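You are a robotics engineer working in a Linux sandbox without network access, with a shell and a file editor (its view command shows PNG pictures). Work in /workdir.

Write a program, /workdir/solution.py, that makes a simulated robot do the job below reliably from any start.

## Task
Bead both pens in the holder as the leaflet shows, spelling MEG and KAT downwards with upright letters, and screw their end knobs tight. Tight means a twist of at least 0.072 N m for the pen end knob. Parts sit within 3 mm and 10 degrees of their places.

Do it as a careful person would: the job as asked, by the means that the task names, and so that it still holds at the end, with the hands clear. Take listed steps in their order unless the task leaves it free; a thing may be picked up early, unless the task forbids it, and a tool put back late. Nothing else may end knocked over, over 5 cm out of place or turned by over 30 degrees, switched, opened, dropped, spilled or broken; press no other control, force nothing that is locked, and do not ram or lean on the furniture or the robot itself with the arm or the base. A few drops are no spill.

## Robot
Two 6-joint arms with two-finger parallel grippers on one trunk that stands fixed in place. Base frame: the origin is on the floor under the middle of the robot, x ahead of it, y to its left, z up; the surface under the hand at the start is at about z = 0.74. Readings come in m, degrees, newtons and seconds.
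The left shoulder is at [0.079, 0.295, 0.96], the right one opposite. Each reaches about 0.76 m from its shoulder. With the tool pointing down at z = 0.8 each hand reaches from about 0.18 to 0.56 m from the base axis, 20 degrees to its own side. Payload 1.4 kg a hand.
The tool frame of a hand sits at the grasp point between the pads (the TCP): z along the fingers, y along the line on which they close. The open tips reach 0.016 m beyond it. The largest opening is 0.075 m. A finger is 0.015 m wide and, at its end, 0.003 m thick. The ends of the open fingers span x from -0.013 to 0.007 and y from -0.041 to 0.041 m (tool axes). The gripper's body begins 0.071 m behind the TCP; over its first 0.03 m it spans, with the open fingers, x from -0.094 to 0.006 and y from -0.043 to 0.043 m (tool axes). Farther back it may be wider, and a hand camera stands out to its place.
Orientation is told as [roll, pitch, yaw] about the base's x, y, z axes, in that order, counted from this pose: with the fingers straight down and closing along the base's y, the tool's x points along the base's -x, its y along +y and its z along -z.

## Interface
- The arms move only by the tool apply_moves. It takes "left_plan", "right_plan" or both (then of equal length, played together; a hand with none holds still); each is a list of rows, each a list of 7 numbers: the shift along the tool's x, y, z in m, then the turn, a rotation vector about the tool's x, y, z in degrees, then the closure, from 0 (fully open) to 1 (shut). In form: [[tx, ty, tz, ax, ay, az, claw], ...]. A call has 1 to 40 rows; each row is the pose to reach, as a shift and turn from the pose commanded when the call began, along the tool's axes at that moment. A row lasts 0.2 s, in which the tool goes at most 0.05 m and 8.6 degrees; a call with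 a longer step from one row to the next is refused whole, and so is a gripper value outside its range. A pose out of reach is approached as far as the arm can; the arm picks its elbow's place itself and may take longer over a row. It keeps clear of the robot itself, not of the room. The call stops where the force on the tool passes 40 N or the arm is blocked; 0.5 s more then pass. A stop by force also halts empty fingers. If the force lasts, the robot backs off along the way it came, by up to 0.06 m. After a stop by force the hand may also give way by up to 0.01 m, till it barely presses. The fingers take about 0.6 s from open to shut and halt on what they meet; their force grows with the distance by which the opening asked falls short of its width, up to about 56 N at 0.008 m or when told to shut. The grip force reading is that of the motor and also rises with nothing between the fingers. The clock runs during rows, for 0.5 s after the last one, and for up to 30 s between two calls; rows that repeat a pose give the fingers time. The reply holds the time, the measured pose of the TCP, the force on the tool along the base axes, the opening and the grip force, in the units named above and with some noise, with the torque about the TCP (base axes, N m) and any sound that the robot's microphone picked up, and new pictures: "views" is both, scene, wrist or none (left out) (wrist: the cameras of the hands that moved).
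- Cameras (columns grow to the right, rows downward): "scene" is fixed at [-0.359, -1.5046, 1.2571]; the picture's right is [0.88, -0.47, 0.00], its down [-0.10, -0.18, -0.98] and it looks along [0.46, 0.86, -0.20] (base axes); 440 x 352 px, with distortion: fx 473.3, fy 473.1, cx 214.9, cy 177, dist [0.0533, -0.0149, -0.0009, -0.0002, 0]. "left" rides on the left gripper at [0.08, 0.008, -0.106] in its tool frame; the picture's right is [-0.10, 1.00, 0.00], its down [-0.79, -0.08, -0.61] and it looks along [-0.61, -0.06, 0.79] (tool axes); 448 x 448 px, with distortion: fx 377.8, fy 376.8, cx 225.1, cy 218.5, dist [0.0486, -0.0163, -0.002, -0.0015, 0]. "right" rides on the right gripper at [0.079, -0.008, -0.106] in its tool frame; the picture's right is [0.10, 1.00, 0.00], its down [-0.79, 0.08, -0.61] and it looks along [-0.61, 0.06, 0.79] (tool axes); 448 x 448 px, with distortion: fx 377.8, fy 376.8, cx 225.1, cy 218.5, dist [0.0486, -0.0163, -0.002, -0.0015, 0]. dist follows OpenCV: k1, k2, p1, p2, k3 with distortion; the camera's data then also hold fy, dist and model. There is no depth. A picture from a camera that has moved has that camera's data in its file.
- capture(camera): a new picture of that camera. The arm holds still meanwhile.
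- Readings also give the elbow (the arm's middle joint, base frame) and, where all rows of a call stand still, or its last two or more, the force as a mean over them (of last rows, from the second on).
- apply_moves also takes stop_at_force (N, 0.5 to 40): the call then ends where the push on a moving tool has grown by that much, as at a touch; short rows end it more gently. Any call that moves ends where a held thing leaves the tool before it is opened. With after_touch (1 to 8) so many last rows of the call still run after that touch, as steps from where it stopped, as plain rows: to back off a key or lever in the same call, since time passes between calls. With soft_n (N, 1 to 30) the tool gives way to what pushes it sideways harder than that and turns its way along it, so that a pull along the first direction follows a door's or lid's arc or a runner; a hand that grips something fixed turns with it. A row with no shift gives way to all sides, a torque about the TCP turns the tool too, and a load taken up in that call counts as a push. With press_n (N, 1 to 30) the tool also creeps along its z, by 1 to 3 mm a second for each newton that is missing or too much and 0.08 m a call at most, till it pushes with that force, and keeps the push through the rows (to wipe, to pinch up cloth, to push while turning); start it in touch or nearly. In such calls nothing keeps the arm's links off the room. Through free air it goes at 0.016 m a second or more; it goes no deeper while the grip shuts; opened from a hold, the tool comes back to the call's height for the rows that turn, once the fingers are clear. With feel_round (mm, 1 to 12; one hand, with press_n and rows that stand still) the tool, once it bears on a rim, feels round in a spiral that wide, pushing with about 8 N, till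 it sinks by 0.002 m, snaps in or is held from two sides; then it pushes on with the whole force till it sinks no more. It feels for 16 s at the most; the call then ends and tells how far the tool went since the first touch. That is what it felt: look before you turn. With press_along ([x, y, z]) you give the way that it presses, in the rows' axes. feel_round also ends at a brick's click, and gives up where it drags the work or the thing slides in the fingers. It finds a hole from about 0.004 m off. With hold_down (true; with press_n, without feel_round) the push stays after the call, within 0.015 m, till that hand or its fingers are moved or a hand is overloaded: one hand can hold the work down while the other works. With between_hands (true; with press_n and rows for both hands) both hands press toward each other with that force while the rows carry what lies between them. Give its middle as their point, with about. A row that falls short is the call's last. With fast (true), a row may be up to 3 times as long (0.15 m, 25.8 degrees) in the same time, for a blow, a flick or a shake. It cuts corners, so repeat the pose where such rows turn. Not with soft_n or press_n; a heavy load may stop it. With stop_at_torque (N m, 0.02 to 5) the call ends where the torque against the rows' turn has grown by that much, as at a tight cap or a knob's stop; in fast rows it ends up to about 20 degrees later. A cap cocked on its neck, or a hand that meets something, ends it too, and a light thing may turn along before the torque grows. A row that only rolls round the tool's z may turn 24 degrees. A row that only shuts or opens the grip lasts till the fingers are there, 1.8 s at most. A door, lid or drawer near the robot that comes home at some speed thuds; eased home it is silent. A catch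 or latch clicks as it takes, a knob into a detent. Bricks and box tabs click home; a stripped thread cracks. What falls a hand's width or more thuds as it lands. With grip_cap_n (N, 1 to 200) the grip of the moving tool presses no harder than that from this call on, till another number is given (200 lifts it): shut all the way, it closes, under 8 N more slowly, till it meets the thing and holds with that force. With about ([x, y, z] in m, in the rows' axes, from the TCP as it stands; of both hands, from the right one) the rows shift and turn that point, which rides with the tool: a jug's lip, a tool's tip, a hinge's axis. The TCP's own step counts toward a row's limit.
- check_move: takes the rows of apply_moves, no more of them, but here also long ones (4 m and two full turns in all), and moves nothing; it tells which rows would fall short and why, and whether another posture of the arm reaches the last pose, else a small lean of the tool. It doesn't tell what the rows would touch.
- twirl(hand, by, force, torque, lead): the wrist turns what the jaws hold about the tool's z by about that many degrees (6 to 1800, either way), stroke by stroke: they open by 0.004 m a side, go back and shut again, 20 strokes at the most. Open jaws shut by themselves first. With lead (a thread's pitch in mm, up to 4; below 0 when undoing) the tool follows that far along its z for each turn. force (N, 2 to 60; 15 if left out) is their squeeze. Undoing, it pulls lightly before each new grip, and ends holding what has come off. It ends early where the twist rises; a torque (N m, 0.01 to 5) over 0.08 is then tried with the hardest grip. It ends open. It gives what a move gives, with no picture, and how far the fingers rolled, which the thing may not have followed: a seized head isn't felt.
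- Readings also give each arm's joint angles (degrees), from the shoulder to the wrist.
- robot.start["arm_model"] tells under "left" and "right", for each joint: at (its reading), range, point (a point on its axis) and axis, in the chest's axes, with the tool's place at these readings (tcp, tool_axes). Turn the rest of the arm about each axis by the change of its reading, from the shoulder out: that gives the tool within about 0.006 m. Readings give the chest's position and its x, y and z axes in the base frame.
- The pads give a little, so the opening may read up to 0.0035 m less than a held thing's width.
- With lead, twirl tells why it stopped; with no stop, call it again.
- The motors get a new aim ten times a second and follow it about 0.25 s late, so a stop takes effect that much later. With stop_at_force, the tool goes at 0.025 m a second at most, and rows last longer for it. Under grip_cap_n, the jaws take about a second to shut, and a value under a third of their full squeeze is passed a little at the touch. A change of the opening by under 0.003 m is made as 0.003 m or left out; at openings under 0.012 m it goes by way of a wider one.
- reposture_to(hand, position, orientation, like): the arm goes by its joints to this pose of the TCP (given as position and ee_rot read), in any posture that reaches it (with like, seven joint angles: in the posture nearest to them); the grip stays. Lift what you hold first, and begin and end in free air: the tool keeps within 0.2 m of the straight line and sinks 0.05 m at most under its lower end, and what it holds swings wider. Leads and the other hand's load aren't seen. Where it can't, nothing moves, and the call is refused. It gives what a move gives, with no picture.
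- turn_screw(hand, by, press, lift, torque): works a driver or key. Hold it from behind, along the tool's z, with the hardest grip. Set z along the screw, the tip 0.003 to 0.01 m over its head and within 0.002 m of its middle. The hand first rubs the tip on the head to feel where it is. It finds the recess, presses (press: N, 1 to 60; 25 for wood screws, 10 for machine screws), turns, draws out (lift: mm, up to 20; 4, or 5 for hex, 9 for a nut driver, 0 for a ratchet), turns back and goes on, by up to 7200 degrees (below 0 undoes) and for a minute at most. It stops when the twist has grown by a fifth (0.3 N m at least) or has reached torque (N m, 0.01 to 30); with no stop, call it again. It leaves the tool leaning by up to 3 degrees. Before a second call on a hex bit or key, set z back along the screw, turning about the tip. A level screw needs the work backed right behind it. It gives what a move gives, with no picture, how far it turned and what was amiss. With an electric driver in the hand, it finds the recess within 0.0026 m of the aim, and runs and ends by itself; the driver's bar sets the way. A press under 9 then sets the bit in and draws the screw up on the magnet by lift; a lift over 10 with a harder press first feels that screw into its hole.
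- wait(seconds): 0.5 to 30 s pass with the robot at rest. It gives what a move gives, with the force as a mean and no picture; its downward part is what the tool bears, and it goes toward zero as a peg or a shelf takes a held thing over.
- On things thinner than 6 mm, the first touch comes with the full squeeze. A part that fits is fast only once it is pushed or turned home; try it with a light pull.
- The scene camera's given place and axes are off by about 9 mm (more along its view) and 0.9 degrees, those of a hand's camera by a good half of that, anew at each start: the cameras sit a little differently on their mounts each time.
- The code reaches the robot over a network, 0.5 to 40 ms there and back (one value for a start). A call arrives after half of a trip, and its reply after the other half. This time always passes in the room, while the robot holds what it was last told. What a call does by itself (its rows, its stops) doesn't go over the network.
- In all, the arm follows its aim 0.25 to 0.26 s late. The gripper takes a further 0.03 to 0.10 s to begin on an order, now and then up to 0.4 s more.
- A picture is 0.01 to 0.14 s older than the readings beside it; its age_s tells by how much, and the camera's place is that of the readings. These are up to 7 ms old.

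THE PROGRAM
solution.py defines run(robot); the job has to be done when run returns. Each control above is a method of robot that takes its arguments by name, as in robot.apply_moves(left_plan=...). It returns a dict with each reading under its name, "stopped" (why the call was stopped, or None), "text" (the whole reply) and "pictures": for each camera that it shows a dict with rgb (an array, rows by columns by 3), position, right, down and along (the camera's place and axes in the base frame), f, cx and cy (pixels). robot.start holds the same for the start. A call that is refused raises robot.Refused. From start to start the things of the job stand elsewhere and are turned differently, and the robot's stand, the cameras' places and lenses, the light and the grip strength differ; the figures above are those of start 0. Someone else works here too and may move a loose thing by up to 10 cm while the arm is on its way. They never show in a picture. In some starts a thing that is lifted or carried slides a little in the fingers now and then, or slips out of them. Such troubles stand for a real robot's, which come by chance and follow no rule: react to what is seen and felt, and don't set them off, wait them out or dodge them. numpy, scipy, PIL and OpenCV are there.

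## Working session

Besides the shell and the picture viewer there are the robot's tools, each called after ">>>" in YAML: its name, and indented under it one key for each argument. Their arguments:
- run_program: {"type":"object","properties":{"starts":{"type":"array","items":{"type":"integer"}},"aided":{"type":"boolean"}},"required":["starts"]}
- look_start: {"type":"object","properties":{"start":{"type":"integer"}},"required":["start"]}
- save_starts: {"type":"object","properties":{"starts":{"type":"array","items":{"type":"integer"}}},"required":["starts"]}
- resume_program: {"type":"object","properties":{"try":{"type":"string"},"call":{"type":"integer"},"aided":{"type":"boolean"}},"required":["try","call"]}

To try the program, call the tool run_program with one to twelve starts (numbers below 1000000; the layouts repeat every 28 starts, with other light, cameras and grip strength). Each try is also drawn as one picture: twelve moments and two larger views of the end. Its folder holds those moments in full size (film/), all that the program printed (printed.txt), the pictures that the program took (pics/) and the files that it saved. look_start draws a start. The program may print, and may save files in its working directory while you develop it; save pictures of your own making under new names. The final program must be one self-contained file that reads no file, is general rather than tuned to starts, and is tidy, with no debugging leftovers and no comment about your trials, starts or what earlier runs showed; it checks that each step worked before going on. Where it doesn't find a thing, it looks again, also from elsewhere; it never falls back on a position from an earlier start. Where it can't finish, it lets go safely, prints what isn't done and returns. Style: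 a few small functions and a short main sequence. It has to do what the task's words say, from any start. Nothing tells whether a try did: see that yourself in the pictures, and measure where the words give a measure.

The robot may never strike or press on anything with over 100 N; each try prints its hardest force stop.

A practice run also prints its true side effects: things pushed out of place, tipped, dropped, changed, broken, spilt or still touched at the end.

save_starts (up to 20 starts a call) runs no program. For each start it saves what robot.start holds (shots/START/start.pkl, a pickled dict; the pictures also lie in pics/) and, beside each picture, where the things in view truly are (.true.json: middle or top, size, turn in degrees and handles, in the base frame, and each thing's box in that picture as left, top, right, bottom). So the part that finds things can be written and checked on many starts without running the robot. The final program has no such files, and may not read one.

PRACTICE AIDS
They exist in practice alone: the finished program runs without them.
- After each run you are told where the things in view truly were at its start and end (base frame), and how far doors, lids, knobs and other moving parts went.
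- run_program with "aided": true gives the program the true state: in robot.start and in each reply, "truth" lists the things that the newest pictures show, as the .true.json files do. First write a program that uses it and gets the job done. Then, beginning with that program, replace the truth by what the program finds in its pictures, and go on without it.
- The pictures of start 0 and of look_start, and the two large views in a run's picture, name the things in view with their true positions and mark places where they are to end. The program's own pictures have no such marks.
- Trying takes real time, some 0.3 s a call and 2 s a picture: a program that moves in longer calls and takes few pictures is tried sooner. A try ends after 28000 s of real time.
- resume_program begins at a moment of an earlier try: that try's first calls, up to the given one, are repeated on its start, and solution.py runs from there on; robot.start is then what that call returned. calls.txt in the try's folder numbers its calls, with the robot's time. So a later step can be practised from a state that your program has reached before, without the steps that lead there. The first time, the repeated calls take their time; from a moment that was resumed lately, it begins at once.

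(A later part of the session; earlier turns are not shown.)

```bash
cd /workdir && cat parts/50_find.py parts/55_bench.py parts/58_survey.py
```

```text
# ---------------------------------------------------------------- finding things

CELL = 2 * MM
GRID = np.moveaxis(np.mgrid[0.12:0.86:CELL, -0.52:0.64:CELL, 0:1], 0, -1)[:, :, 0]
HUES = {"red": 0, "orange": 24, "yellow": 48, "green": 134, "teal": 184, "blue": 222, "purple": 268, "pink": 332}


def overhead(shots, layer, points):
    """The median of a layer of the pictures at some points; 0 where fewer than two shots see them."""
    values = np.sort([np.where(shot.sees(points), sample(layer(shot), shot.pixels(points)), np.nan) for shot in shots], 0)
    count = np.isfinite(values).sum(0, keepdims=True)
    return np.where(count > 1, np.take_along_axis(values, np.maximum(count - 1, 0) // 2, 0), 0)[0].astype(np.float32)


def peaks(scores, apart, least):
    """The cells that score highest in their surroundings, best first."""
    smooth = cv2.GaussianBlur(scores, (0, 0), 0.7)
    cells = np.argwhere((smooth == cv2.dilate(smooth, np.ones((int(2 * apart / CELL) + 1,) * 2))) & (smooth > least))
    return sorted(map(tuple, cells), key=lambda cell: -smooth[cell])


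def watching(shots, place, most=8):
    """The nearest shots that see a place."""
    around = place + ring(4 * MM, corners=4)
    return sorted((shot for shot in shots if shot.sees(around).all()), key=lambda shot: np.linalg.norm(shot.eye - place))[:most]


def colour_at(shots, place):
    """The name of the colour of a small thing, or grey."""
    disc = np.vstack([ring(radius * MM, corners=12) for radius in (2, 3.5, 5)])
    colours, light = [], []
    for shot in shots:
        seen = sample(shot.rgb, shot.pixels(place + disc @ shot.camera[:3, :3].T))
        colours.append(seen * shot.arm.balance)
        light.append(seen.mean(1) / np.median(shot.rgb[shot.clear > 0]))
    colours = np.vstack(colours)
    fullness = np.ptp(colours, axis=1) / (colours.max(1) + 20)
    if np.percentile(fullness, 70) < 0.2:
        return "black" if np.median(light) < 0.65 else "grey"
    telling = colours[(fullness >= np.median(fullness)) & (colours.max(1) <= max(240, np.median(colours.max(1))))]
    hues = cv2.cvtColor(np.float32(telling[None]), cv2.COLOR_RGB2HSV)[0, :, 0]
    return min(HUES, key=lambda name: np.minimum(np.abs(wrap(hues - HUES[name], 360)), 30).sum())


def woodness(shot):
    _, red, yellow = np.moveaxis(shot.lab, -1, 0)
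    return np.float32((yellow > 12) & (red > -0.3 * yellow) & (red < yellow))


def lightness(shot):
    return shot.lab[..., 0] - np.median(shot.lab[..., 0][shot.clear > 0])


def find_block(shots, shape, layer):
    """The pose of a block that stands out from the table in a layer of the pictures; its x points away from the robot."""
    size = np.ptp(shape[0], axis=0)
    points = GRID + (TABLE + size[2]) * Z
    seen = np.minimum(overhead(shots, layer, points), overhead(shots, layer, GRID + (TABLE + 5 * MM) * Z))
    yaws, scores = np.arange(-90, 90, 5) * DEG, []
    for yaw in yaws:
        beyond = Box(pose(axes=turn(Z, yaw)), size / 2).distance(GRID[:71, :71] * 2 - GRID[35, 35] * 2)
        inside, outside = beyond < 0, (beyond > 2 * CELL) & (beyond < 6 * CELL)
        kernel = cv2.resize(inside / inside.sum() - outside / outside.sum(), (141, 141))
        scores.append(cv2.filter2D(seen, -1, kernel))
    found = []
    for cell in peaks(np.max(scores, 0), 40 * MM, 0)[:3]:
        guess, own = pose(points[cell], turn(Z, yaws[np.argmax(scores, 0)[cell]])), watching(shots, points[cell], 12)
        guess, _ = fit(own, shape, guess, upright(4 * MM, 5 * MM, 3 * DEG), reach=8)
        found.append(fit(own, shape, guess, upright(MM, MM, DEG, DEG)))
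    return max(found, key=lambda result: result[1])


def level(arms, shots, points, heights):
    """Shifts and tips the calibration so that some points come to their known heights; returns the change."""
    middle = points.mean(0)
    terms = np.c_[np.ones(len(points)), (points - middle)[:, :2]]
    rise, along_x, along_y = least_squares(lambda plane: softened((terms @ plane + points[:, 2] - heights) / MM), np.zeros(3), x_scale=MM).x
    change = shifted(pose(middle), np.array([0, 0, rise, along_y, -along_x, 0])) @ pose(-middle)
    for arm in arms:
        arm.stand = change @ arm.stand
    for shot in shots:
        shot.tool = change @ shot.tool
    return change


def shape_of(name):
    return CUBE if name in LETTERS else KNOB if name == "knob" else ROUND


@dataclass(eq=False)
class Piece:
    """A bead or a knob; the z of its pose runs along its hole, towards its proper top."""
    name: str
    pose: np.ndarray
    strength: float = 0.0

    @property
    def shape(self):
        return shape_of(self.name)

    @property
    def place(self):
        return self.pose[:3, 3]

    @property
    def mouth(self):
        return self.point(self.shape[0][:, 2].min())

    @property
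    def stands(self):
        return (abs(self.pose[2, 2]) if self.shape is ROUND else self.pose[2, 2]) > 0.9

    def point(self, height):
        return self.place + height * self.pose[:3, 2]

    def carried(self, frame):
        return replace(self, pose=frame @ self.pose)

    def parts(self, shot):
        """The body, and the ends that are turned towards the camera."""
        towards = unit(shot.eye - self.place) @ self.pose[:3, 2]
        return self.shape[:1] + [end for end in self.shape[1:] if np.sign(end[0, 2]) * towards > 0.15]

    def fitted(self, shots, doubt, **options):
        frame, strength = fit(shots, self.parts, self.pose, doubt, **options)
        return replace(self, pose=frame, strength=strength)

    def spotted(self, shot, reach, turns=(0, 0, 0)):
        """The piece where one shot shows it; its distance from the camera is left as it was."""
        rough = replace(self, pose=spot(shot, self.parts(shot), self.pose, reach))
        across = np.linalg.svd((rough.place - shot.eye)[None])[2][1:]
        return rough.fitted([shot], np.r_[np.c_[across * MM, 0 * across], np.diag(np.r_[0, 0, 0, turns])[3:]], wobble=0)


@dataclass(eq=False)
class Pen(Piece):
    beads: list = field(default_factory=list)
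    shape = PEN

    @property
    def tip(self):
        return self.point(PEN_LENGTH)

    @property
    def seat(self):
        """The height over the foot at which the next bead comes to rest."""
        return COLLAR + BEAD * len(self.beads)

    def parts(self, shot):
        stack = [shape_of(name)[0] + (COLLAR + (k + 0.5) * BEAD) * Z for k, name in enumerate(self.beads)]
        return PEN[:2] + stack + [np.maximum(part, [-1, -1, self.seat]) for part in PEN[2:]]


def stroke(*corners):
    return np.reshape(corners, (-1, 2))


# The letter on each colour of cube, as strokes in mm, and whether it is darker (-1) or lighter (1) than the cube.
LETTERS = {"red": (1, [stroke(-3, -3.7, -3, 3.7, 0, -3.5, 3, 3.7, 3, -3.7)]),
           "yellow": (-1, [stroke(2.8, 3.5, -2.4, 3.5, -2.4, -3.5, 2.8, -3.5), stroke(-2.4, 0, 2.4, 0)]),
           "green": (1, [stroke(3, 2, 1.5, 3.6, -1, 3.6, -3.1, 1.6, -3.1, -1.6, -1, -3.6, 1.5, -3.6, 3.2, -2.3, 3.2, -0.3, 0.5, -0.3)]),
           "orange": (-1, [stroke(-2.5, 3.7, -2.5, -3.7), stroke(2.6, 3.7, -2.5, -1.2), stroke(-0.7, 0.5, 2.8, -3.7)]),
           "purple": (1, [stroke(-3.1, -3.7, 0, 3.7, 3.1, -3.7), stroke(-2, -1.6, 2, -1.6)]),
           "blue": (1, [stroke(-3, 3.5, 3, 3.5), stroke(0, 3.5, 0, -3.7)]),
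           "pink": (1, [stroke(-2.5, -3.7, -2.5, 3.5, 2, 3.5, 2.7, 1.7, 2, 0, -2.5, 0), stroke(0.5, 0, 2.8, -3.7)])}
WAYS_UP = Rotation.from_rotvec(np.array([0 * X, X, -X, Y, -Y, 2 * X]) * np.pi / 2).as_matrix()


def pattern(values):
    return unit(np.ravel(values - np.mean(values)) + 1e-9)


def read_cube(shots, cube):
    """The cube with its pose turned so that its letters, as the shots show them, stand along z."""
    ink, strokes = LETTERS[cube.name]
    across, up = np.meshgrid(*[np.linspace(-5.5, 5.5, 23)] * 2)
    letter = cv2.polylines(np.zeros((23, 23), np.float32), [np.int32(16 * (2 * line + 11)) for line in strokes], False, ink, 2, shift=4)
    letter, hole = (pattern(cv2.GaussianBlur(face, (0, 0), 1.3)) for face in (letter, -np.float32(np.hypot(across, up) < 2.7)))
    faces = [(turn(Z, k * np.pi / 2), letter) for k in range(4)] + [(turn(Y, side * np.pi / 2), hole) for side in (1, -1)]

    def likeness(frame):
        total = 0
        for (axes, expected), shot in product(faces, shots):
            face = frame @ pose(axes=axes)
            points = carry(face, np.dstack([np.full_like(up, 7), across, up]) * MM)
            width = unit(shot.eye - cube.place) @ face[:3, 0] / np.linalg.norm(shot.eye - cube.place)
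            if width > 0.8 and shot.sees(points).all():
                total += width ** 2 * pattern(sample(shot.lab, shot.pixels(points))[..., 0]) @ expected
        return total

    frames = cube.pose @ pose(axes=WAYS_UP)
    return replace(cube, pose=max(frames, key=likeness))


def best_fit(shots, name, place):
    """A piece of some kind, fitted in the way that suits the shots best: standing, lying and turned."""
    if name in LETTERS:
        ways = [turn(Z, yaw * DEG) for yaw in (0, 30, 60)]
    else:
        ways = [np.eye(3)] + [turn(Z, yaw * DEG) @ turn(Y, np.pi / 2) for yaw in range(0, 360 if name == "knob" else 180, 45)]
    fits = [Piece(name, pose(place, axes)).fitted(shots[:5], upright(2.5 * MM, MM, 15 * DEG), reach=3, most=24) for axes in ways]
    best = max(fits, key=lambda piece: piece.strength + 0.15 * piece.stands)
    if name in LETTERS:
        best = read_cube(shots, best)
    return best.fitted(shots, upright(MM, 1.5 * MM, 4 * DEG), reach=1.5)


def identify(shots, place):
    """The piece that lies about at a place."""
    colour = colour_at(shots, place)
    piece = best_fit(shots, "white" if colour == "grey" else colour, place)
    return best_fit(shots, "knob", place) if colour == "grey" and piece.strength < 1.35 else piece


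# ---------------------------------------------------------------- what is known of the bench

BOARD_TOP = TABLE + 8 * MM
BEAM = Box(pose((0.045, 0, 0.823)), np.array([0.12, 0.44, 0.033]))


class Bench:
    """The arms, and where the things are."""

    def __init__(self, robot):
        self.arms = self.left, self.right = Arm(robot, "left"), Arm(robot, "right")
        self.holder = self.rack = self.board = None
        self.pens, self.pieces, self.clutter = {}, [], []

    def other(self, arm):
        return self.right if arm is self.left else self.left

    def find_blocks(self, shots):
        shapes = (HOLDER, RACK, BOARD)
        frames = [find_block(shots, shape, layer)[0] for shape, layer in zip(shapes, (woodness, woodness, lightness))]
        corners = np.vstack([carry(frame, shape[1]) for frame, shape in zip(frames, shapes)])
        change = level(self.arms, shots, corners, np.repeat([TABLE + np.ptp(shape[0][:, 2]) for shape in shapes], 8))
        self.holder, self.rack, self.board = [pose((change @ frame)[:3, 3], turn(Z, yaw_of(frame))) for frame in frames]
        for arm in self.arms:
            arm.screens[:] = [box_round(self.holder, HOLDER), box_round(self.rack, RACK)]

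    def floor(self, points):
        """The height of what things stand on at some points."""
        flat = points * [1, 1, 0] + self.board[2, 3] * Z
        return np.where(box_round(self.board, BOARD).distance(flat) < MM, BOARD_TOP, TABLE)

    def find_pens(self, shots):
        for hole in carry(self.rack, RACK_HOLES):
            guess = pose(hole - 34 * MM * Z, self.rack[:3, :3] @ turn(Z, 30 * DEG))
            own = watching(shots, hole + 25 * MM * Z)
            pen = Pen(colour_at(own, hole + 20 * MM * Z), guess).fitted(own, upright(0.7 * MM, MM, 0, 2 * DEG), reach=4)
            self.pens[pen.name] = pen
            note('pen', pen.name, pen.place, pen.pose[:3, 2], round(pen.strength, 2))

    def find_pieces(self, shots):
        """Notes all that looks like a bead or a knob, and where the table is cluttered with other things."""
        points = GRID + (self.floor(GRID) + 7 * MM)[..., None] * Z
        spots = overhead(shots, lambda shot: shot.spottiness, points)
        busy = cv2.medianBlur(np.uint8(100 * spots), 25) / 100 - np.median(spots[spots > 0])
        self.pieces, self.clutter = [], []
        for cell in peaks(spots, 12 * MM, 0.6):
            own = watching(shots, points[cell])
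            if busy[cell] > 0.1:
                self.clutter.append(points[cell])
            elif len(own) > 1 and self.tabs.distance(points[cell]) > 5 * MM:
                self.pieces.append(identify(own, points[cell]))

    @property
    def tabs(self):
        return box_round(self.holder, in_mm(block(24, 194, -46, -39)))

    def obstacles(self, but=None):
        boxes = [BEAM, self.tabs, box_round(self.holder, HOLDER), box_round(self.rack, RACK), box_round(raised(self.board, 2 * MM), BOARD)]
        boxes += [box_round(pen.pose, in_mm(block(17, 17, 0, 165))) for pen in self.pens.values() if pen is not but]
        boxes += [box_round(piece.pose, piece.shape) for piece in self.pieces if piece is not but]
        return boxes + [Box(pose(place), np.full(3, 15 * MM)) for place in self.clutter]


# ---------------------------------------------------------------- the first look round

# For the left arm: x, y and z of the tool, its heading, tilt and roll in degrees, and the closure.
SURVEY = np.array([(0.24, 0.22, 0.99, 0, 0, 0, 0.9), (0.22, 0.26, 1.0, 35, 0, 0, 0.25), (0.38, 0.26, 0.965, 15, 0, 0, 0.25),
                   (0.5, 0.25, 0.96, 10, 15, 0, 0.25), (0.44, 0.27, 0.96, -10, 25, 25, 0.9), (0.45, 0.28, 0.96, -55, 10, 0, 0.25),
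                   (0.52, 0.2, 0.955, -25, 12, 0, 0.25), (0.56, 0.1, 0.96, -15, 32, 0, 0.9), (0.48, 0.06, 0.96, 0, 20, -25, 0.25),
                   (0.36, -0.02, 0.96, 30, 12, 0, 0.25), (0.41, 0.12, 0.955, -10, 0, 0, 0.25), (0.33, 0.15, 0.98, -20, 42, 0, 0.9),
                   (0.3, 0.1, 0.97, 40, 8, 0, 0.9), (0.25, 0.05, 0.99, 0, 0, 0, 0.25), (0.27, 0.24, 0.98, -45, 5, 0, 0.25)])


def survey(arm, views):
    shots = []
    for x, y, z, heading, tilt, roll, arm.claw in views:
        arm.glide(pose((x, y * arm.side, z), aim(heading * arm.side * DEG, tilt * DEG, roll * arm.side * DEG)))
        shots.append(arm.look())
    arm.glide(pose((0.2, 0.3 * arm.side, 1.06), aim(0, 15 * DEG)))
    return shots


def take_stock(bench):
    shots = survey(bench.right, []) + survey(bench.left, SURVEY) + survey(bench.right, SURVEY)
    calibrate(bench.arms, shots)
    bench.find_blocks(shots)
    bench.find_pens(shots)
    bench.find_pieces(shots)
    for p in bench.pieces: note('piece', p.name, p.place, 'up', p.pose[2, 2].round(1), round(p.strength, 2))
    return shots
```

```bash
cd /workdir && cat parts/60_travel.py parts/65_grasp.py parts/75_thread.py parts/90_main.py
```

```text
# ---------------------------------------------------------------- keeping clear of things

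# The hand as balls: x, y, z and radius in the tool's frame.
FINGER_BALLS = np.vstack([np.interp([0, 0.07, 0.16, 0.28, 0.45, 0.7, 1], [0, 1], [0, 1])[:, None] * np.subtract(root, tip) + tip
                          for tip, root in [((3.5, 1, 11.5, 3), (-6, 12, -55, 14)), ((1, 1, 11.5, 3), (-32, 12, -55, 14)),
                                            ((-1.5, 1, 11.5, 3), (-62, 12, -55, 14))]]) * MM
BODY_BALLS = np.array([(x, y, -88, 23) for x in (-15, -44, -75) for y in (-27, 0, 27)]
                      + [(-44, 0, -125, 40), (-44, 0, -166, 40), (-95, 0, -170, 36), (86, 0, -114, 21), (55, 0, -122, 14), (25, 0, -126, 14)]) * MM
HIGH, ARMS_APART = 0.97, 15 * MM


def as_balls(arm, motors, width):
    """The centres, in each posture, and the radii of balls that stand for the hand, its load and the forearm."""
    frames = [arm.stand @ frame for frame in links(arm.base, motors + arm.bend(motors))]
    fingers = [(FINGER_BALLS + [0, width / 2, 0, 0]) * [1, side, 1, 1] for side in (1, -1)]
    load = [np.r_[arm.held.point(height), 10 * MM] for height in np.arange(0, np.vstack(arm.held.shape)[:, 2].max(), BEAD)] if arm.held else []
    balls = np.vstack([BODY_BALLS, *load, *fingers])
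    forearm = np.linspace(0.4, 1, 5)[:, None] * FOREARM
    centres = [carry(frames[-1], balls[:, :3]), carry(frames[2], forearm), carry(frames[3], WRIST[None] / 2)]
    return np.concatenate(centres, -2), np.r_[balls[:, 3], [35 * MM] * 6]


def clearance(bench, arm, motors, width, but=None):
    """How far an arm keeps from the things, the other arm and (but for the fingertips) the table, in each posture."""
    centres, radii = as_balls(arm, motors, width)
    gaps = (centres[..., 2] - TABLE - radii)[..., radii > 8 * MM].min(-1)
    for box in bench.obstacles(but):
        gaps = np.minimum(gaps, (box.distance(centres) - radii).min(-1))
    other = bench.other(arm)
    for centre, radius in zip(*as_balls(other, other.motors, other.read("grip_width"))):
        gaps = np.minimum(gaps, (np.linalg.norm(centres - centre, axis=-1) - radii).min(-1) - radius - ARMS_APART)
    return gaps


def lifted(arm, tool, height):
    """A pose above the given one, drawn in towards the arm as far as its reach asks."""
    inwards = unit((arm.base - tool[:3, 3]) * [1, 1, 0])
    shifts = np.linspace(0, 0.2, 21)[:, None] * inwards + max(height - tool[2, 3], 0) * Z
    choices = pose(shifts) @ tool
    return choices[np.argmax(arm.reaches(choices))] if arm.reaches(choices).any() else tool


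def travel(bench, arm, goal, but=None):
    """Takes the tool to a pose by the way that best keeps clear of everything."""
    start, ways = arm.tool, []
    for leaving, arriving in product((0, 0.84, HIGH, HIGH + 0.1), repeat=2):
        stops = [arm.motors, *arm.motors_for(np.array([lifted(arm, start, leaving), lifted(arm, goal, arriving), goal]))]
        motors = np.vstack([np.linspace(a, b, 100) for a, b in zip(stops, stops[1:])])
        gaps = clearance(bench, arm, motors[::5], arm.read("grip_width"), but)
        lengths = np.linalg.norm(np.diff(np.r_[motors[::5], motors[-1:]], axis=0), axis=1)
        ways.append((lengths @ (1 + 300 * np.exp(-gaps / (7 * MM))), gaps.min(), motors))
    _, gap, motors = min(ways, key=lambda way: way[0])
    note('travel', arm.name, goal[:3, 3].round(3), 'gap', round(gap / MM))
    stopped = arm.follow(motors)
    if stopped:
        raise Trouble(f"the {arm.name} arm was stopped on its way: {stopped}")


def park(bench, arm):
    travel(bench, arm, pose((0.2, 0.3 * arm.side, 1.06), aim(0, 15 * DEG)))


# ---------------------------------------------------------------- looking closely and taking hold

# Points in the tool's frame: where a bead sits in the pads, and where things are seen well from near and from farther off.
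PAD, NEAR, FAR = np.array([[2.2, 0, 9.9], [15, 0, 50], [-20, 0, 145]]) * MM
GAPE = 28 * MM


def tool_at(point, axes, pad=PAD):
    """The tool poses with some axes that put a point of the hand at a point in the room."""
    return pose(point - (axes @ pad[..., None])[..., 0], axes)


def all_ways(*choices):
    return [values.ravel() for values in np.meshgrid(*choices)]


def bearing(arm, place):
    return np.arctan2(*(place - arm.base)[1::-1])


def hindrance(bench, arm, tools, but=None, lift=20 * MM):
    """For each tool pose a cost that grows near other things, there and above; it is infinite where the hand cannot be."""
    pairs, costs = np.array([tools, raised(tools, lift)]), np.full(len(tools), np.inf)
    usable = arm.reaches(pairs.reshape(-1, 4, 4)).reshape(2, -1).all(0)
    if usable.any():
        motors = arm.motors_for(pairs[:, usable].reshape(-1, 4, 4))
        gaps = clearance(bench, arm, motors, GAPE, but).reshape(2, -1).min(0)
        costs[usable] = np.where(gaps > MM, 20 * np.exp(-gaps / (3 * MM)), np.inf)
    return costs


def viewpoints(bench, arm, place, spot, tilt, headings):
    """For each of some headings, the tool pose that shows a place best from about there."""
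    ways, tilts, scales = all_ways(bearing(arm, place) + np.arange(-90, 91, 10) * DEG, np.arange(0, 66, 5) * DEG, [1, 1.3, 1.7, 2.3, 3.2])
    tools = tool_at(place, aim(ways, tilts), spot * scales[:, None])
    eyes = (tools @ arm.mount)[:, :3, 3]
    hidden = np.any([box.hides(eyes, place) for box in bench.obstacles() if box.distance(place) > 8 * MM], 0)
    costs = 3 * hindrance(bench, arm, tools, lift=0) + 5 * hidden + 2 * np.abs(tilts - tilt) + scales
    if costs.min() == np.inf:
        raise Trouble(f"the {arm.name} hand cannot get a look at {place.round(2)}")
    return [tools[np.argmin(costs + 3 * np.abs(wrap(ways - heading)))] for heading in headings]


def look_round(bench, arm, place, spot=NEAR):
    """Shots of a place from three sides."""
    shots, arm.claw = [], 0.4
    for tool in viewpoints(bench, arm, place, spot, 35 * DEG, bearing(arm, place) + np.array([-40, 40, 0]) * DEG):
        travel(bench, arm, tool)
        shots.append(arm.look())
    return shots


def over_floor(tools, floor):
    """Tool poses, raised where an open fingertip would be under a height."""
    tips = carry(tools, np.vstack(both_fingers(FINGER[:1], GAPE)))[..., 2].min(-1)
    return pose(np.maximum(floor - tips, 0)[:, None] * Z) @ tools


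def grasps(bench, arm, piece, tilts, rolls=(0,)):
    """The tool poses that take a piece by its sides, with their tilts, their rolls and their costs."""
    if any(rolls) or (piece.shape is not CUBE and abs(piece.pose[2, 2]) > 0.7):
        headings = np.arange(0, 360, 10) * DEG
    else:
        side = min(piece.pose[:3, 2::-1].T, key=lambda axis: abs(axis[2]) > 0.7)
        headings = np.arctan2(side[1], side[0]) + np.arange(0, 360, 90 if piece.shape is CUBE else 180) * DEG
    headings, tilts, rolls = all_ways(headings, tilts, rolls)
    tools = over_floor(tool_at(piece.place, aim(headings, tilts, rolls)), piece.place[2] - 7 * MM)
    return tools, tilts, rolls, hindrance(bench, arm, tools, piece) + wrap(headings - bearing(arm, piece.place)) ** 2


def check_hold(arm):
    """Makes sure that the piece is still in the fingers, and notes how it sits there."""
    shot = arm.look()
    if not 9 * MM < shot.width < 18 * MM:
        raise Trouble(f"the {arm.held.name} piece is not in the fingers")
    view = shot.from_hand()
    view.clear = np.ones_like(shot.clear)
    before = arm.held
    arm.held = arm.held.spotted(view, 4 * MM, (0, (5 if arm.held.shape is CUBE else 1.5) * DEG, 0))
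    note('hold', arm.held.name, (arm.held.place / MM).round(1), 'moved', (difference(before.pose, arm.held.pose) / [MM, MM, MM, DEG, DEG, DEG]).round(1), round(arm.held.strength, 2), shot.width)
    return shot


def pick(bench, arm, piece, tool):
    """Takes a piece with the tool about in the given pose, and lifts it."""
    arm.claw = 1 - GAPE / OPENING
    travel(bench, arm, raised(tool, 15 * MM), but=piece)
    seen = piece.spotted(arm.look(), 6 * MM)
    note('pick', piece.name, ((seen.place - piece.place) / MM).round(1), round(seen.strength, 2), round(piece.strength, 2))
    if seen.strength < 0.6 * piece.strength:
        raise Trouble(f"the {piece.name} piece is no longer where it was")
    arm.settle(pose(seen.place - piece.place) @ tool)
    arm.held = seen.carried(inverse(arm.tool))
    arm.held.place[1] = 0
    arm.open_to(0)
    bench.pieces.remove(piece)
    arm.line(raised(arm.tool, 20 * MM))
    check_hold(arm)


# ---------------------------------------------------------------- threading

TILTS = np.arange(25, 51, 5) * DEG


def threading_grasp(bench, piece, socket):
    """The cost, the arm and the tool pose of the best grasp with which a standing piece can go on the pen in a socket."""
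    choices = []
    for arm in bench.arms:
        tools, tilts, _, costs = grasps(bench, arm, piece, TILTS)
        over_pen = tool_at(socket + (PEN_LENGTH - 15 * MM) * Z, aim(np.full(len(tilts), yaw_of(bench.holder)), tilts))
        costs += np.where(arm.reaches(raised(over_pen, 20 * MM)), 2 * tilts, np.inf)
        choices.append((costs.min(), arm, tools[np.argmin(costs)]))
    return min(choices, key=lambda choice: choice[0])


def held_from_side(shot, arm):
    """The piece that an arm holds, where a shot of the other hand shows it behind the nearer finger."""
    fingers = both_fingers(FINGER, arm.read("grip_width"))
    tool = spot(shot, fingers + [carry(arm.held.pose, arm.held.shape[0])], arm.tool, 8 * MM)
    nearer = fingers[int((shot.eye - tool[:3, 3]) @ tool[:3, 1] < 0)::2]
    shot.clear = shot.clear * cv2.erode(shot.without(nearer, tool), np.ones((3, 3), np.uint8))
    return arm.held.carried(tool).spotted(shot, 3 * MM)


def sighted(bench, arm, pen):
    """The way from the held piece's mouth to the pen's tip, from the cameras of both hands."""
    shots = check_hold(arm), bench.other(arm).look()
    held = arm.held.carried(arm.tool)
    rows, values = [], []
    for shot in shots:
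        rod = pen.spotted(shot, 8 * MM, (DEG, DEG, 0))
        piece = held if shot.arm is arm else held_from_side(shot, arm)
        across = np.linalg.svd((rod.tip - shot.eye)[None])[2][1:]
        rows.append(across)
        values.append(across @ (rod.tip - piece.mouth))
        note(' ', shot.arm.name, 'rod', ((rod.tip - pen.tip) / MM).round(1), round(rod.strength, 2), 'piece', ((piece.place - held.place) / MM).round(1), round(piece.strength, 2))
    way, misfit = np.linalg.lstsq(np.vstack(rows), np.concatenate(values), rcond=None)[:2]
    note(' way', (way / MM).round(1), 'misfit', (np.sqrt(misfit) / MM).round(1))
    checkpoint((shots, held, pen), 'sighted')
    return way


def line_up(bench, arm, pen, gap=4 * MM):
    """Brings the held piece upright and square just over a pen's tip, with the other hand watching from the side."""
    squares = bench.holder[:3, :3] @ turn(Z, np.arange(4) * np.pi / 2) @ arm.held.pose[:3, :3].T
    axes = max(squares, key=lambda axes: axes[:, 2] @ bench.holder[:3, 0]) if arm.held.shape is CUBE else None
    if axes is None:
        axes = aim(yaw_of(bench.holder), np.arctan2(-arm.held.pose[0, 2], -arm.held.pose[2, 2]))
    travel(bench, arm, tool_at(pen.tip + 12 * MM * Z, axes, arm.held.mouth), but=pen)
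    watcher = bench.other(arm)
    watcher.claw = 0.9
    travel(bench, watcher, viewpoints(bench, watcher, pen.tip, FAR, 50 * DEG, [yaw_of(bench.holder) + arm.side * 50 * DEG])[0])
    for _ in range(4):
        way = sighted(bench, arm, pen) + gap * Z
        if np.linalg.norm(way * [1, 1, 0.3]) < 0.7 * MM:
            break
        arm.settle(pose(arm.tool[:3, 3] + way, axes), within=0.5 * MM)
    return pose(arm.tool[:3, 3] + way - gap * Z, axes)


def thread(bench, arm, pen):
    on_tip = line_up(bench, arm, pen)
    for depth in np.r_[2 * MM, np.linspace(8 * MM, PEN_LENGTH - pen.seat, 8)]:
        stopped = arm.line(raised(on_tip, -depth), stop_at_force=10)
        note('down', round(depth / MM), (difference(raised(on_tip, -depth), arm.tool)[:3] / MM).round(1), arm.read('force'), stopped)
        if stopped:
            break
    bench.other(arm).look(); arm.look()
    pen.beads.append(arm.held.name)
    arm.open_to(GAPE)
    arm.held = None
    arm.line(pose(-30 * MM * bench.holder[:3, 0] + 10 * MM * Z) @ arm.tool)
    arm.look()


def run(robot):
    pass
```

```bash
cd /workdir && cat tools/dev.py tools/build.sh tools/sub.py tools/lib.py tools/e3.py tools/e6.py tools/e9.py tools/e10.py tools/e11.py tools/t39.py tools/t40.py tools/pics.py
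```

```text
# ================= development wrapper (not part of the final program)
import pickle as _pk, time as _tm, os as _os, traceback as _tb, builtins as _bi
np.set_printoptions(precision=4, suppress=True, linewidth=220)
class _Rec:
    def __init__(s, robot):
        s._r = robot; s.start = robot.start; s.Refused = robot.Refused; s.log = [('start', {}, robot.start)]; s.notes = []
    def __getattr__(s, name):
        def call(*a, **k):
            r = getattr(s._r, name)(*a, **k)
            s.log.append((name, k, r))
            return r
        return call
_REC = None
def note(*a):
    _REC.notes.append(f'[{len(_REC.log)-1 + _BASE}] ' + ' '.join(str(x) for x in a))
import sys as _sys, types as _ty
def _register():
    m = _ty.ModuleType('sol'); m.__dict__.update(globals()); _sys.modules['sol'] = m
    for c in list(globals().values()):
        if isinstance(c, type) and c.__module__ == globals().get('__name__', 'builtins') and c.__name__ in ('Arm', 'Shot', 'Box', 'Piece', 'Bench', 'Pen', 'Grasp', 'Trouble'): c.__module__ = 'sol'
class _P(_pk.Pickler):
    def persistent_id(s, o): return 'robot' if isinstance(o, _Rec) else None
class _U(_pk.Unpickler):
    def persistent_load(s, i): return _REC
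def checkpoint(obj, tag=''):
    _register(); n = len(_REC.log)-1 + _BASE
    _P(open(f'ck_{n:04d}.pkl', 'wb')).dump(obj); note('checkpoint', tag)
def restore(run, n):
    global _BASE
    _register(); _BASE = n; _REC.log[0][1]['base'] = n
    return _U(open(f'/workdir/runs/{run}/ck_{n:04d}.pkl', 'rb')).load()
def truth(name):
    return [t for n, k, r in _REC.log[-1:] for t in r.get('truth', []) if name in t['name']]
Shot.__getstate__ = lambda s: {k: v for k, v in s.__dict__.items() if k not in ('lab', 'slopes', 'clear', 'spottiness')}
_BASE = 0
_run = run
def run(robot):
    global _REC
    _REC = _Rec(robot); t0 = _tm.time()
    try:
        globals().get('experiment', _run)(_REC)
    except Exception:
        note(_tb.format_exc()); _bi.print(_tb.format_exc()[-500:])
    finally:
        for n, k, r in _REC.log:
            for p in r.get('pictures', {}).values():
                if not isinstance(p['rgb'], bytes): p['rgb'] = cv2.imencode('.png', p['rgb'])[1].tobytes()
        _pk.dump(_REC.log, open('log.pkl', 'wb'))
        open('notes.txt', 'w').write('\n'.join(_REC.notes) + '\n')
        _bi.print('real', round(_tm.time() - t0), 's; pictures', sum(len(r.get('pictures', {})) for n, k, r in _REC.log))
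#!/bin/bash
# build.sh [experiment file]: development build
cd /workdir; cat parts/*.py tools/dev.py $1 > solution.py; python3 -m py_compile solution.py
def sub(f,*pairs):
    f='/workdir/parts/'+f;s=open(f).read()
    for a,b in zip(pairs[::2],pairs[1::2]):
        assert a in s,(f,a)
        s=s.replace(a,b)
    open(f,'w').write(s)
def cut(f,a,b,new):
    f='/workdir/parts/'+f;s=open(f).read();i=s.index(a);j=s.index(b,i) if b else len(s)
    open(f,'w').write(s[:i]+new+s[j:])
import sys,pickle,glob,json,os,numpy as np,cv2
sys.path.insert(0,'/workdir/tools')
from mont import mont
from plot import scat
np.set_printoptions(precision=4,suppress=True,linewidth=220)
def loadlog(run):
    L=pickle.load(open(f'/workdir/runs/{run}/log.pkl','rb'))
    for n,k,r in L:
        for p in r.get('pictures',{}).values():
            if isinstance(p['rgb'],bytes): p['rgb']=cv2.imdecode(np.frombuffer(p['rgb'],np.uint8),1)
    return L
def source():
    return ''.join(open(f).read() for f in sorted(glob.glob('/workdir/parts/*.py')))
def use(g):
    open('/workdir/tmp/src.py','w').write(source())
    exec(compile(source(),'/workdir/tmp/src.py','exec'),g)
    g.setdefault('note',lambda *a:None); g.setdefault('checkpoint',lambda *a:None)
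def flip(im): return np.ascontiguousarray(im[::-1,::-1])
class FakeRobot:
    def __init__(s,start): s.start=start
def survey_of(run,g):
    """arms, shots, truth of a recorded run"""
    L=loadlog(run);rb=FakeRobot(L[0][2]);arms=[g['Arm'](rb,'left'),g['Arm'](rb,'right')];shots=[];truth={}
    for n,k,r in L:
        for t in r.get('truth',[]): truth[(t['name'],tuple(np.round(t['centre'],2)))]=t
        if n=='start': continue
        for a in arms:
            if a.name in r.get('pictures',{}): a.reading=r;shots.append(g['Shot'](a,r['pictures'][a.name]))
    return arms,shots,list(truth.values())
S12=[0,3,4,7,9,10,11,19,22,24,25,26]
N12=[1,5,6,8,12,13,14,15,16,17,18,20]
def runof(s): return f'010_start{s}' if s in S12 else f'011_start{s}'
def drawparts(im,sh,parts,frame,g,col=(255,0,0),sc=1):
    for part in parts:
        hull=cv2.convexHull(((sh.pixels(g['carry'](frame,part))+.5)*sc-.5).astype(np.float32))
        cv2.polylines(im,[np.round(hull*16).astype(np.int32)],True,col,1,cv2.LINE_AA,4)
def shape_of(t,g):
    n=t['name']
    return g['CUBE'] if 'letter' in n else g['ROUND'] if 'round' in n else g['KNOB'] if 'knob' in n else None
def savecal(s,arms,shots,truth):
    for a in arms: a.robot=a.reading=None
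    for x in shots:
        for k in ('lab','slopes','clear'): x.__dict__.pop(k,None)
    pickle.dump((arms,shots,truth),open(f'/workdir/tmp/cal_{s}.pkl','wb'))
def loadcal(s): return pickle.load(open(f'/workdir/tmp/cal_{s}.pkl','rb'))
def rigid(A,B):
    from scipy.spatial.transform import Rotation
    a,b=A.mean(0),B.mean(0);R=Rotation.align_vectors(B-b,A-a)[0]
    return R,b-a,(R.apply(A-a)+b-B)
def goldshots(s,g):
    """survey shots with cameras anchored on the truth"""
    arms,shots,truth=survey_of(runof(s),g);G=pickle.load(open(f'/workdir/tmp/goldC_{s}.pkl','rb'))
    for a,m in zip(arms,G[4]): a.mount=m
    for x,c in zip(shots,G[0]): x.tool=c@np.linalg.inv(x.arm.mount)
    return arms,shots,truth
def loadck(run,n,g):
    import types
    m=types.ModuleType('sol');m.__dict__.update(g);sys.modules['sol']=m
    class U(pickle.Unpickler):
        def persistent_load(s,i): return None
    return U(open(f'/workdir/runs/{run}/ck_{n:04d}.pkl','rb')).load()
def crop(sh,pt,r=40,sc=4,draw=(),g=None):
    u,v=np.round(sh.pixels(pt[None])[0]).astype(int)
    im=cv2.resize(sh.rgb,None,fx=sc,fy=sc,interpolation=cv2.INTER_CUBIC)
    for (parts,frame),col in zip(draw,((0,255,0),(255,0,255),(0,255,255),(255,255,0))): drawparts(im,sh,parts,frame,g,col,sc)
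    im=cv2.copyMakeBorder(im,r*sc,r*sc,r*sc,r*sc,0);u=np.clip(u,0,447);v=np.clip(v,0,447)
    return flip(im[v*sc:(v+2*r)*sc,u*sc:(u+2*r)*sc])
def cks(run,tag):
    return [int(l[1:l.index(']')]) for l in open(f'/workdir/runs/{run}/notes.txt') if l.strip().endswith('checkpoint '+tag)]
def experiment(robot):
    bench,shots=restore('012_start55',63)
    a=bench.left
    for _ in range(2):
        todo=[n for n in ('pink','teal') if box_round(bench.holder,HOLDER).distance(bench.pens[n][:3,3])>0]
        name=min(todo,key=lambda n:pen_grasp(bench,n)[1]);g,c=pen_grasp(bench,name);note(name,c,g[:3,3],yaw_of(g@pose(axes=DOWN))/DEG)
        a.claw=1-30/75;travel(bench,a,raised(g,.02),but=name);s1=a.look()
        a.settle(g);s2=a.look()
        pen,st=fit([s1,s2],PEN,bench.pens[name],upright(MM,MM,0,.5*DEG),reach=4);note('pen moved',difference(bench.pens[name],pen)/MM,st)
        g=shifted(g,np.r_[difference(bench.pens[name],pen)[:3],0,0,0]);a.settle(g)
        a.open_to(0);held=inverse(a.tool)@pen;note('grip',a.read('grip_width'),a.read('grasp_force'),a.read('force'),held)
        a.line(raised(a.tool,.055),pace=.2);note('lifted',a.read('grip_width'),a.read('force'));s3=a.look()
        h2,st=fit([s3.from_hand()],PEN,held,[MM,.5*MM,MM,DEG,2*DEG,DEG],reach=4);note('in hand',difference(held,h2)/MM,st,truth(name+' pen'))
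        del bench.pens[name]
        sock=carry(bench.holder,SOCKETS)[0 if name=='pink' else 1]
        tilt=np.arccos(-g[2,2]);axes=aim(yaw_of(bench.holder),tilt);foot=held[:3,3]*[1,0,1]
        goal=tool_at(sock,axes,foot)
        load=np.c_[carry(held,np.linspace(0,.155,12)[:,None]*Z),np.full(12,.007)]
        travel(bench,a,raised(goal,.015),load=load);s4=a.look()
        checkpoint((bench,held,goal,name),'over socket')
        for k in range(12):
            st=a.line(raised(goal,.005-.004*k),stop_at_force=12)
            note('down',((a.tool-goal)[:3,3]/MM).round(1),a.read('force'),st)
            if k in (1,3):a.look()
            if st: break
        a.look();pen=a.tool@held;a.open_to(.03);a.look();bench.pens[name]=pen;note(pen,truth(name+' pen'))
        a.line(a.tool@pose((0,0,-.03)));a.look()
    checkpoint((bench,shots),'pens in')
def experiment(robot):
    bench,shots=restore('014_start55',142)
    for a in bench.arms: a.held=None
    for k,n in enumerate(('pink','teal')): bench.pens[n]=Pen(n,pose(carry(bench.holder,SOCKETS)[k]-.04*Z,bench.holder[:3,:3]))
    a=bench.left
    a.line(raised(a.tool,.05))
    for name,pn in (('white','pink'),('black','teal'),('green','pink'),('blue','teal')):
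        pen=bench.pens[pn]
        ps=[p for p in bench.pieces if p.name==name and p.strength>(.7 if name=='black' else 1.3)]
        c,a,g,p=min((threading_grasp(bench,p,pen.point(.04))+(p,) for p in ps),key=lambda x:x[0]);note(name,p.place,c,a.name)
        park(bench,bench.other(a))
        sh=look_round(bench,a,p.place);q=identify(sh,p.place);note(name,q.name,(q.place-p.place)/MM,q.strength);checkpoint((sh,q),'close')
        p.pose,p.strength=q.pose,q.strength
        c,a,g=threading_grasp(bench,p,pen.point(.04));note(c,a.name,np.arccos(-g[2,2])/DEG)
        pick(bench,a,p,g)
        thread(bench,a,pen);note(truth(name))
    checkpoint((bench,shots),'end')
def experiment(robot):
    bench,S=restore('019_start55',171)
    a=bench.right;pen=bench.pens['teal']
    on=line_up(bench,a,pen)
    checkpoint((bench,on),'lined')
    for d in (0,2,4,6,8):
        st=a.line(raised(on,-d*MM))
        note('down',d,(difference(on,a.tool)[:3]/MM).round(1),a.read('force'),a.read('moment'),st,a.reading['text'].count('sound'),truth('knob')[-1:])
        if a.read('force')[2]>6: break
    bench.left.look();a.look()
    checkpoint((bench,on),'contact')
    axis=a.held.carried(a.tool).place;base=raised(a.tool,-.001)
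    def at(phi): return pose(axis)@pose(axes=turn(Z,phi))@pose(-axis)@base
    def swing(p0,p1,**o): return a.follow(a.motors_for(at(np.linspace(p0,p1,200)*DEG)),**o)
    note(a.reaches(at(np.arange(-40,110,10)*DEG)))
    a.open_to(.022);swing(0,80)
    for k in range(4):
        a.settle(at(80*DEG));a.open_to(0,grip_cap_n=15);note('shut',a.read('grip_width'),a.read('grasp_force'),a.read('moment'))
        for p0 in (80,55,30,5):
            st=swing(p0,p0-25);note(' turn',p0-25,(difference(at((p0-25)*DEG),a.tool)/[MM,MM,MM,DEG,DEG,DEG]).round(1),a.read('force'),a.read('moment'),st)
        a.look();note(truth('knob')[-1:],truth('teal pen'))
        a.open_to(.022);swing(-20,80)
    checkpoint((bench,on,axis,base),'strokes')
def experiment(robot):
    bench,on,axis,base=restore('021_start55',362)
    a=bench.right;pen=bench.pens['teal'];axis=axis.copy()
    def at(phi): return pose(axis)@pose(axes=turn(Z,phi))@pose(-axis)@base
    def swing(p0,p1,**o): return a.follow(a.motors_for(at(np.linspace(p0,p1,200)*DEG)),**o)
    base=raised(base,-.001)
    for k in range(5):
        a.settle(at(80*DEG),within=MM);a.open_to(0,grip_cap_n=15);M=[]
        for p0 in (80,55,30,5):
            st=swing(p0,p0-25);M.append((a.read('moment')[2],round(float(difference(at((p0-25)*DEG),a.tool)[5]/DEG),1),st))
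            if 'sound' in a.reading['text'] or 'hear' in a.reading['text']: note(a.reading['text'][-300:])
        a.look();K=truth('knob')[-1];P=truth('teal pen')[0];note(k,M,K['yaw'],K['foot_top_z'],P['yaw'],P['foot_top_z'])
        a.open_to(.022);swing(-20,80);base=raised(base,-.0002)
        checkpoint((bench,on,axis,base),'strokes')
def experiment(robot):
    bench,on,axis,base=restore('022_start55',410)
    a=bench.right;pen=bench.pens['teal'];axis=axis.copy()
    def at(phi): return pose(axis)@pose(axes=turn(Z,phi))@pose(-axis)@base
    def swing(p0,p1,**o): return a.follow(a.motors_for(at(np.linspace(p0,p1,200)*DEG)),**o)
    for cap in (0,20,28,36,200):
        a.settle(at(70*DEG),within=MM)
        if cap: a.open_to(0,grip_cap_n=cap)
        M=[];w=(a.read('grip_width'),a.read('grasp_force'))
        for p0 in range(70,-10,-10):
            st=swing(p0,p0-10);M.append(a.read('moment')[2])
            if st or len(a.reading['text'])>900: note(st,a.reading['text'][-300:])
        a.look();K=truth('knob')[-1];P=truth('teal pen')[0];note(cap,w,M,round(np.mean(M[2:]),3),K['yaw'],K['foot_top_z'],P['yaw'],P['foot_top_z'])
        a.open_to(.022);swing(-10,70);a.look();K=truth('knob')[-1];P=truth('teal pen')[0];note('   free',K['yaw'],P['yaw'])
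        checkpoint((bench,on,axis,base),'strokes')
from lib import *
use(globals())
ims=[];run=sys.argv[1];sel=slice(*map(int,sys.argv[2:4])) if len(sys.argv)>2 else slice(None)
for n in cks(run,'sighted')[sel]:
    shots,held,pen=loadck(run,n,globals())
    own,s=shots
    p=held_from_side(s,own.arm);rod=pen.spotted(s,8*MM,(DEG,DEG,0));rod0=pen.spotted(own,8*MM,(DEG,DEG,0))
    print(n,(p.place-held.place)/MM,round(p.strength,2),(rod.tip-pen.tip)/MM,round(rod.strength,2))
    ims.append(crop(s,pen.tip+.008*Z,25,6,[(p.parts(s),p.pose),(rod.parts(s),rod.pose)],globals()))
    ims.append(crop(own,pen.tip+.008*Z,50,3,[(held.parts(own),held.pose),(rod0.parts(own),rod0.pose)],globals()))
mont(ims,6,'/workdir/tmp/a.png')
from lib import *
use(globals())
ims=[];run=sys.argv[1]
for n in cks(run,'close'):
    b,sh,q,p=loadck(run,n,globals())
    ims+=[crop(s,q.place,30,8) for s in sh]
mont(ims,3,'/workdir/tmp/a.png')
from lib import *
run=sys.argv[1];lo,hi=int(sys.argv[2]),int(sys.argv[3]);cols=int(sys.argv[4]) if len(sys.argv)>4 else 3;sc=float(sys.argv[5]) if len(sys.argv)>5 else 1
base=int(open(f'/workdir/runs/{run}/notes.txt').read().split(']')[0][1:]) if os.path.exists(f'/workdir/runs/{run}/base') else 0
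L=loadlog(run);base=L[0][1].get('base',0)
P=[(i+base,flip(p['rgb']) if c!='scene' else p['rgb']) for i,(n,k,r) in enumerate(L) for c,p in r.get('pictures',{}).items() if i and lo<=i+base<=hi]
if len(sys.argv)>6: x0,y0,x1,y1=map(int,sys.argv[6].split(','));P=[(i,p[y0:y1,x0:x1]) for i,p in P]
mont([cv2.resize(p,None,fx=sc,fy=sc,interpolation=cv2.INTER_CUBIC if sc>1 else cv2.INTER_AREA) for i,p in P],cols,'/workdir/tmp/a.png',labels=[i for i,p in P])
```

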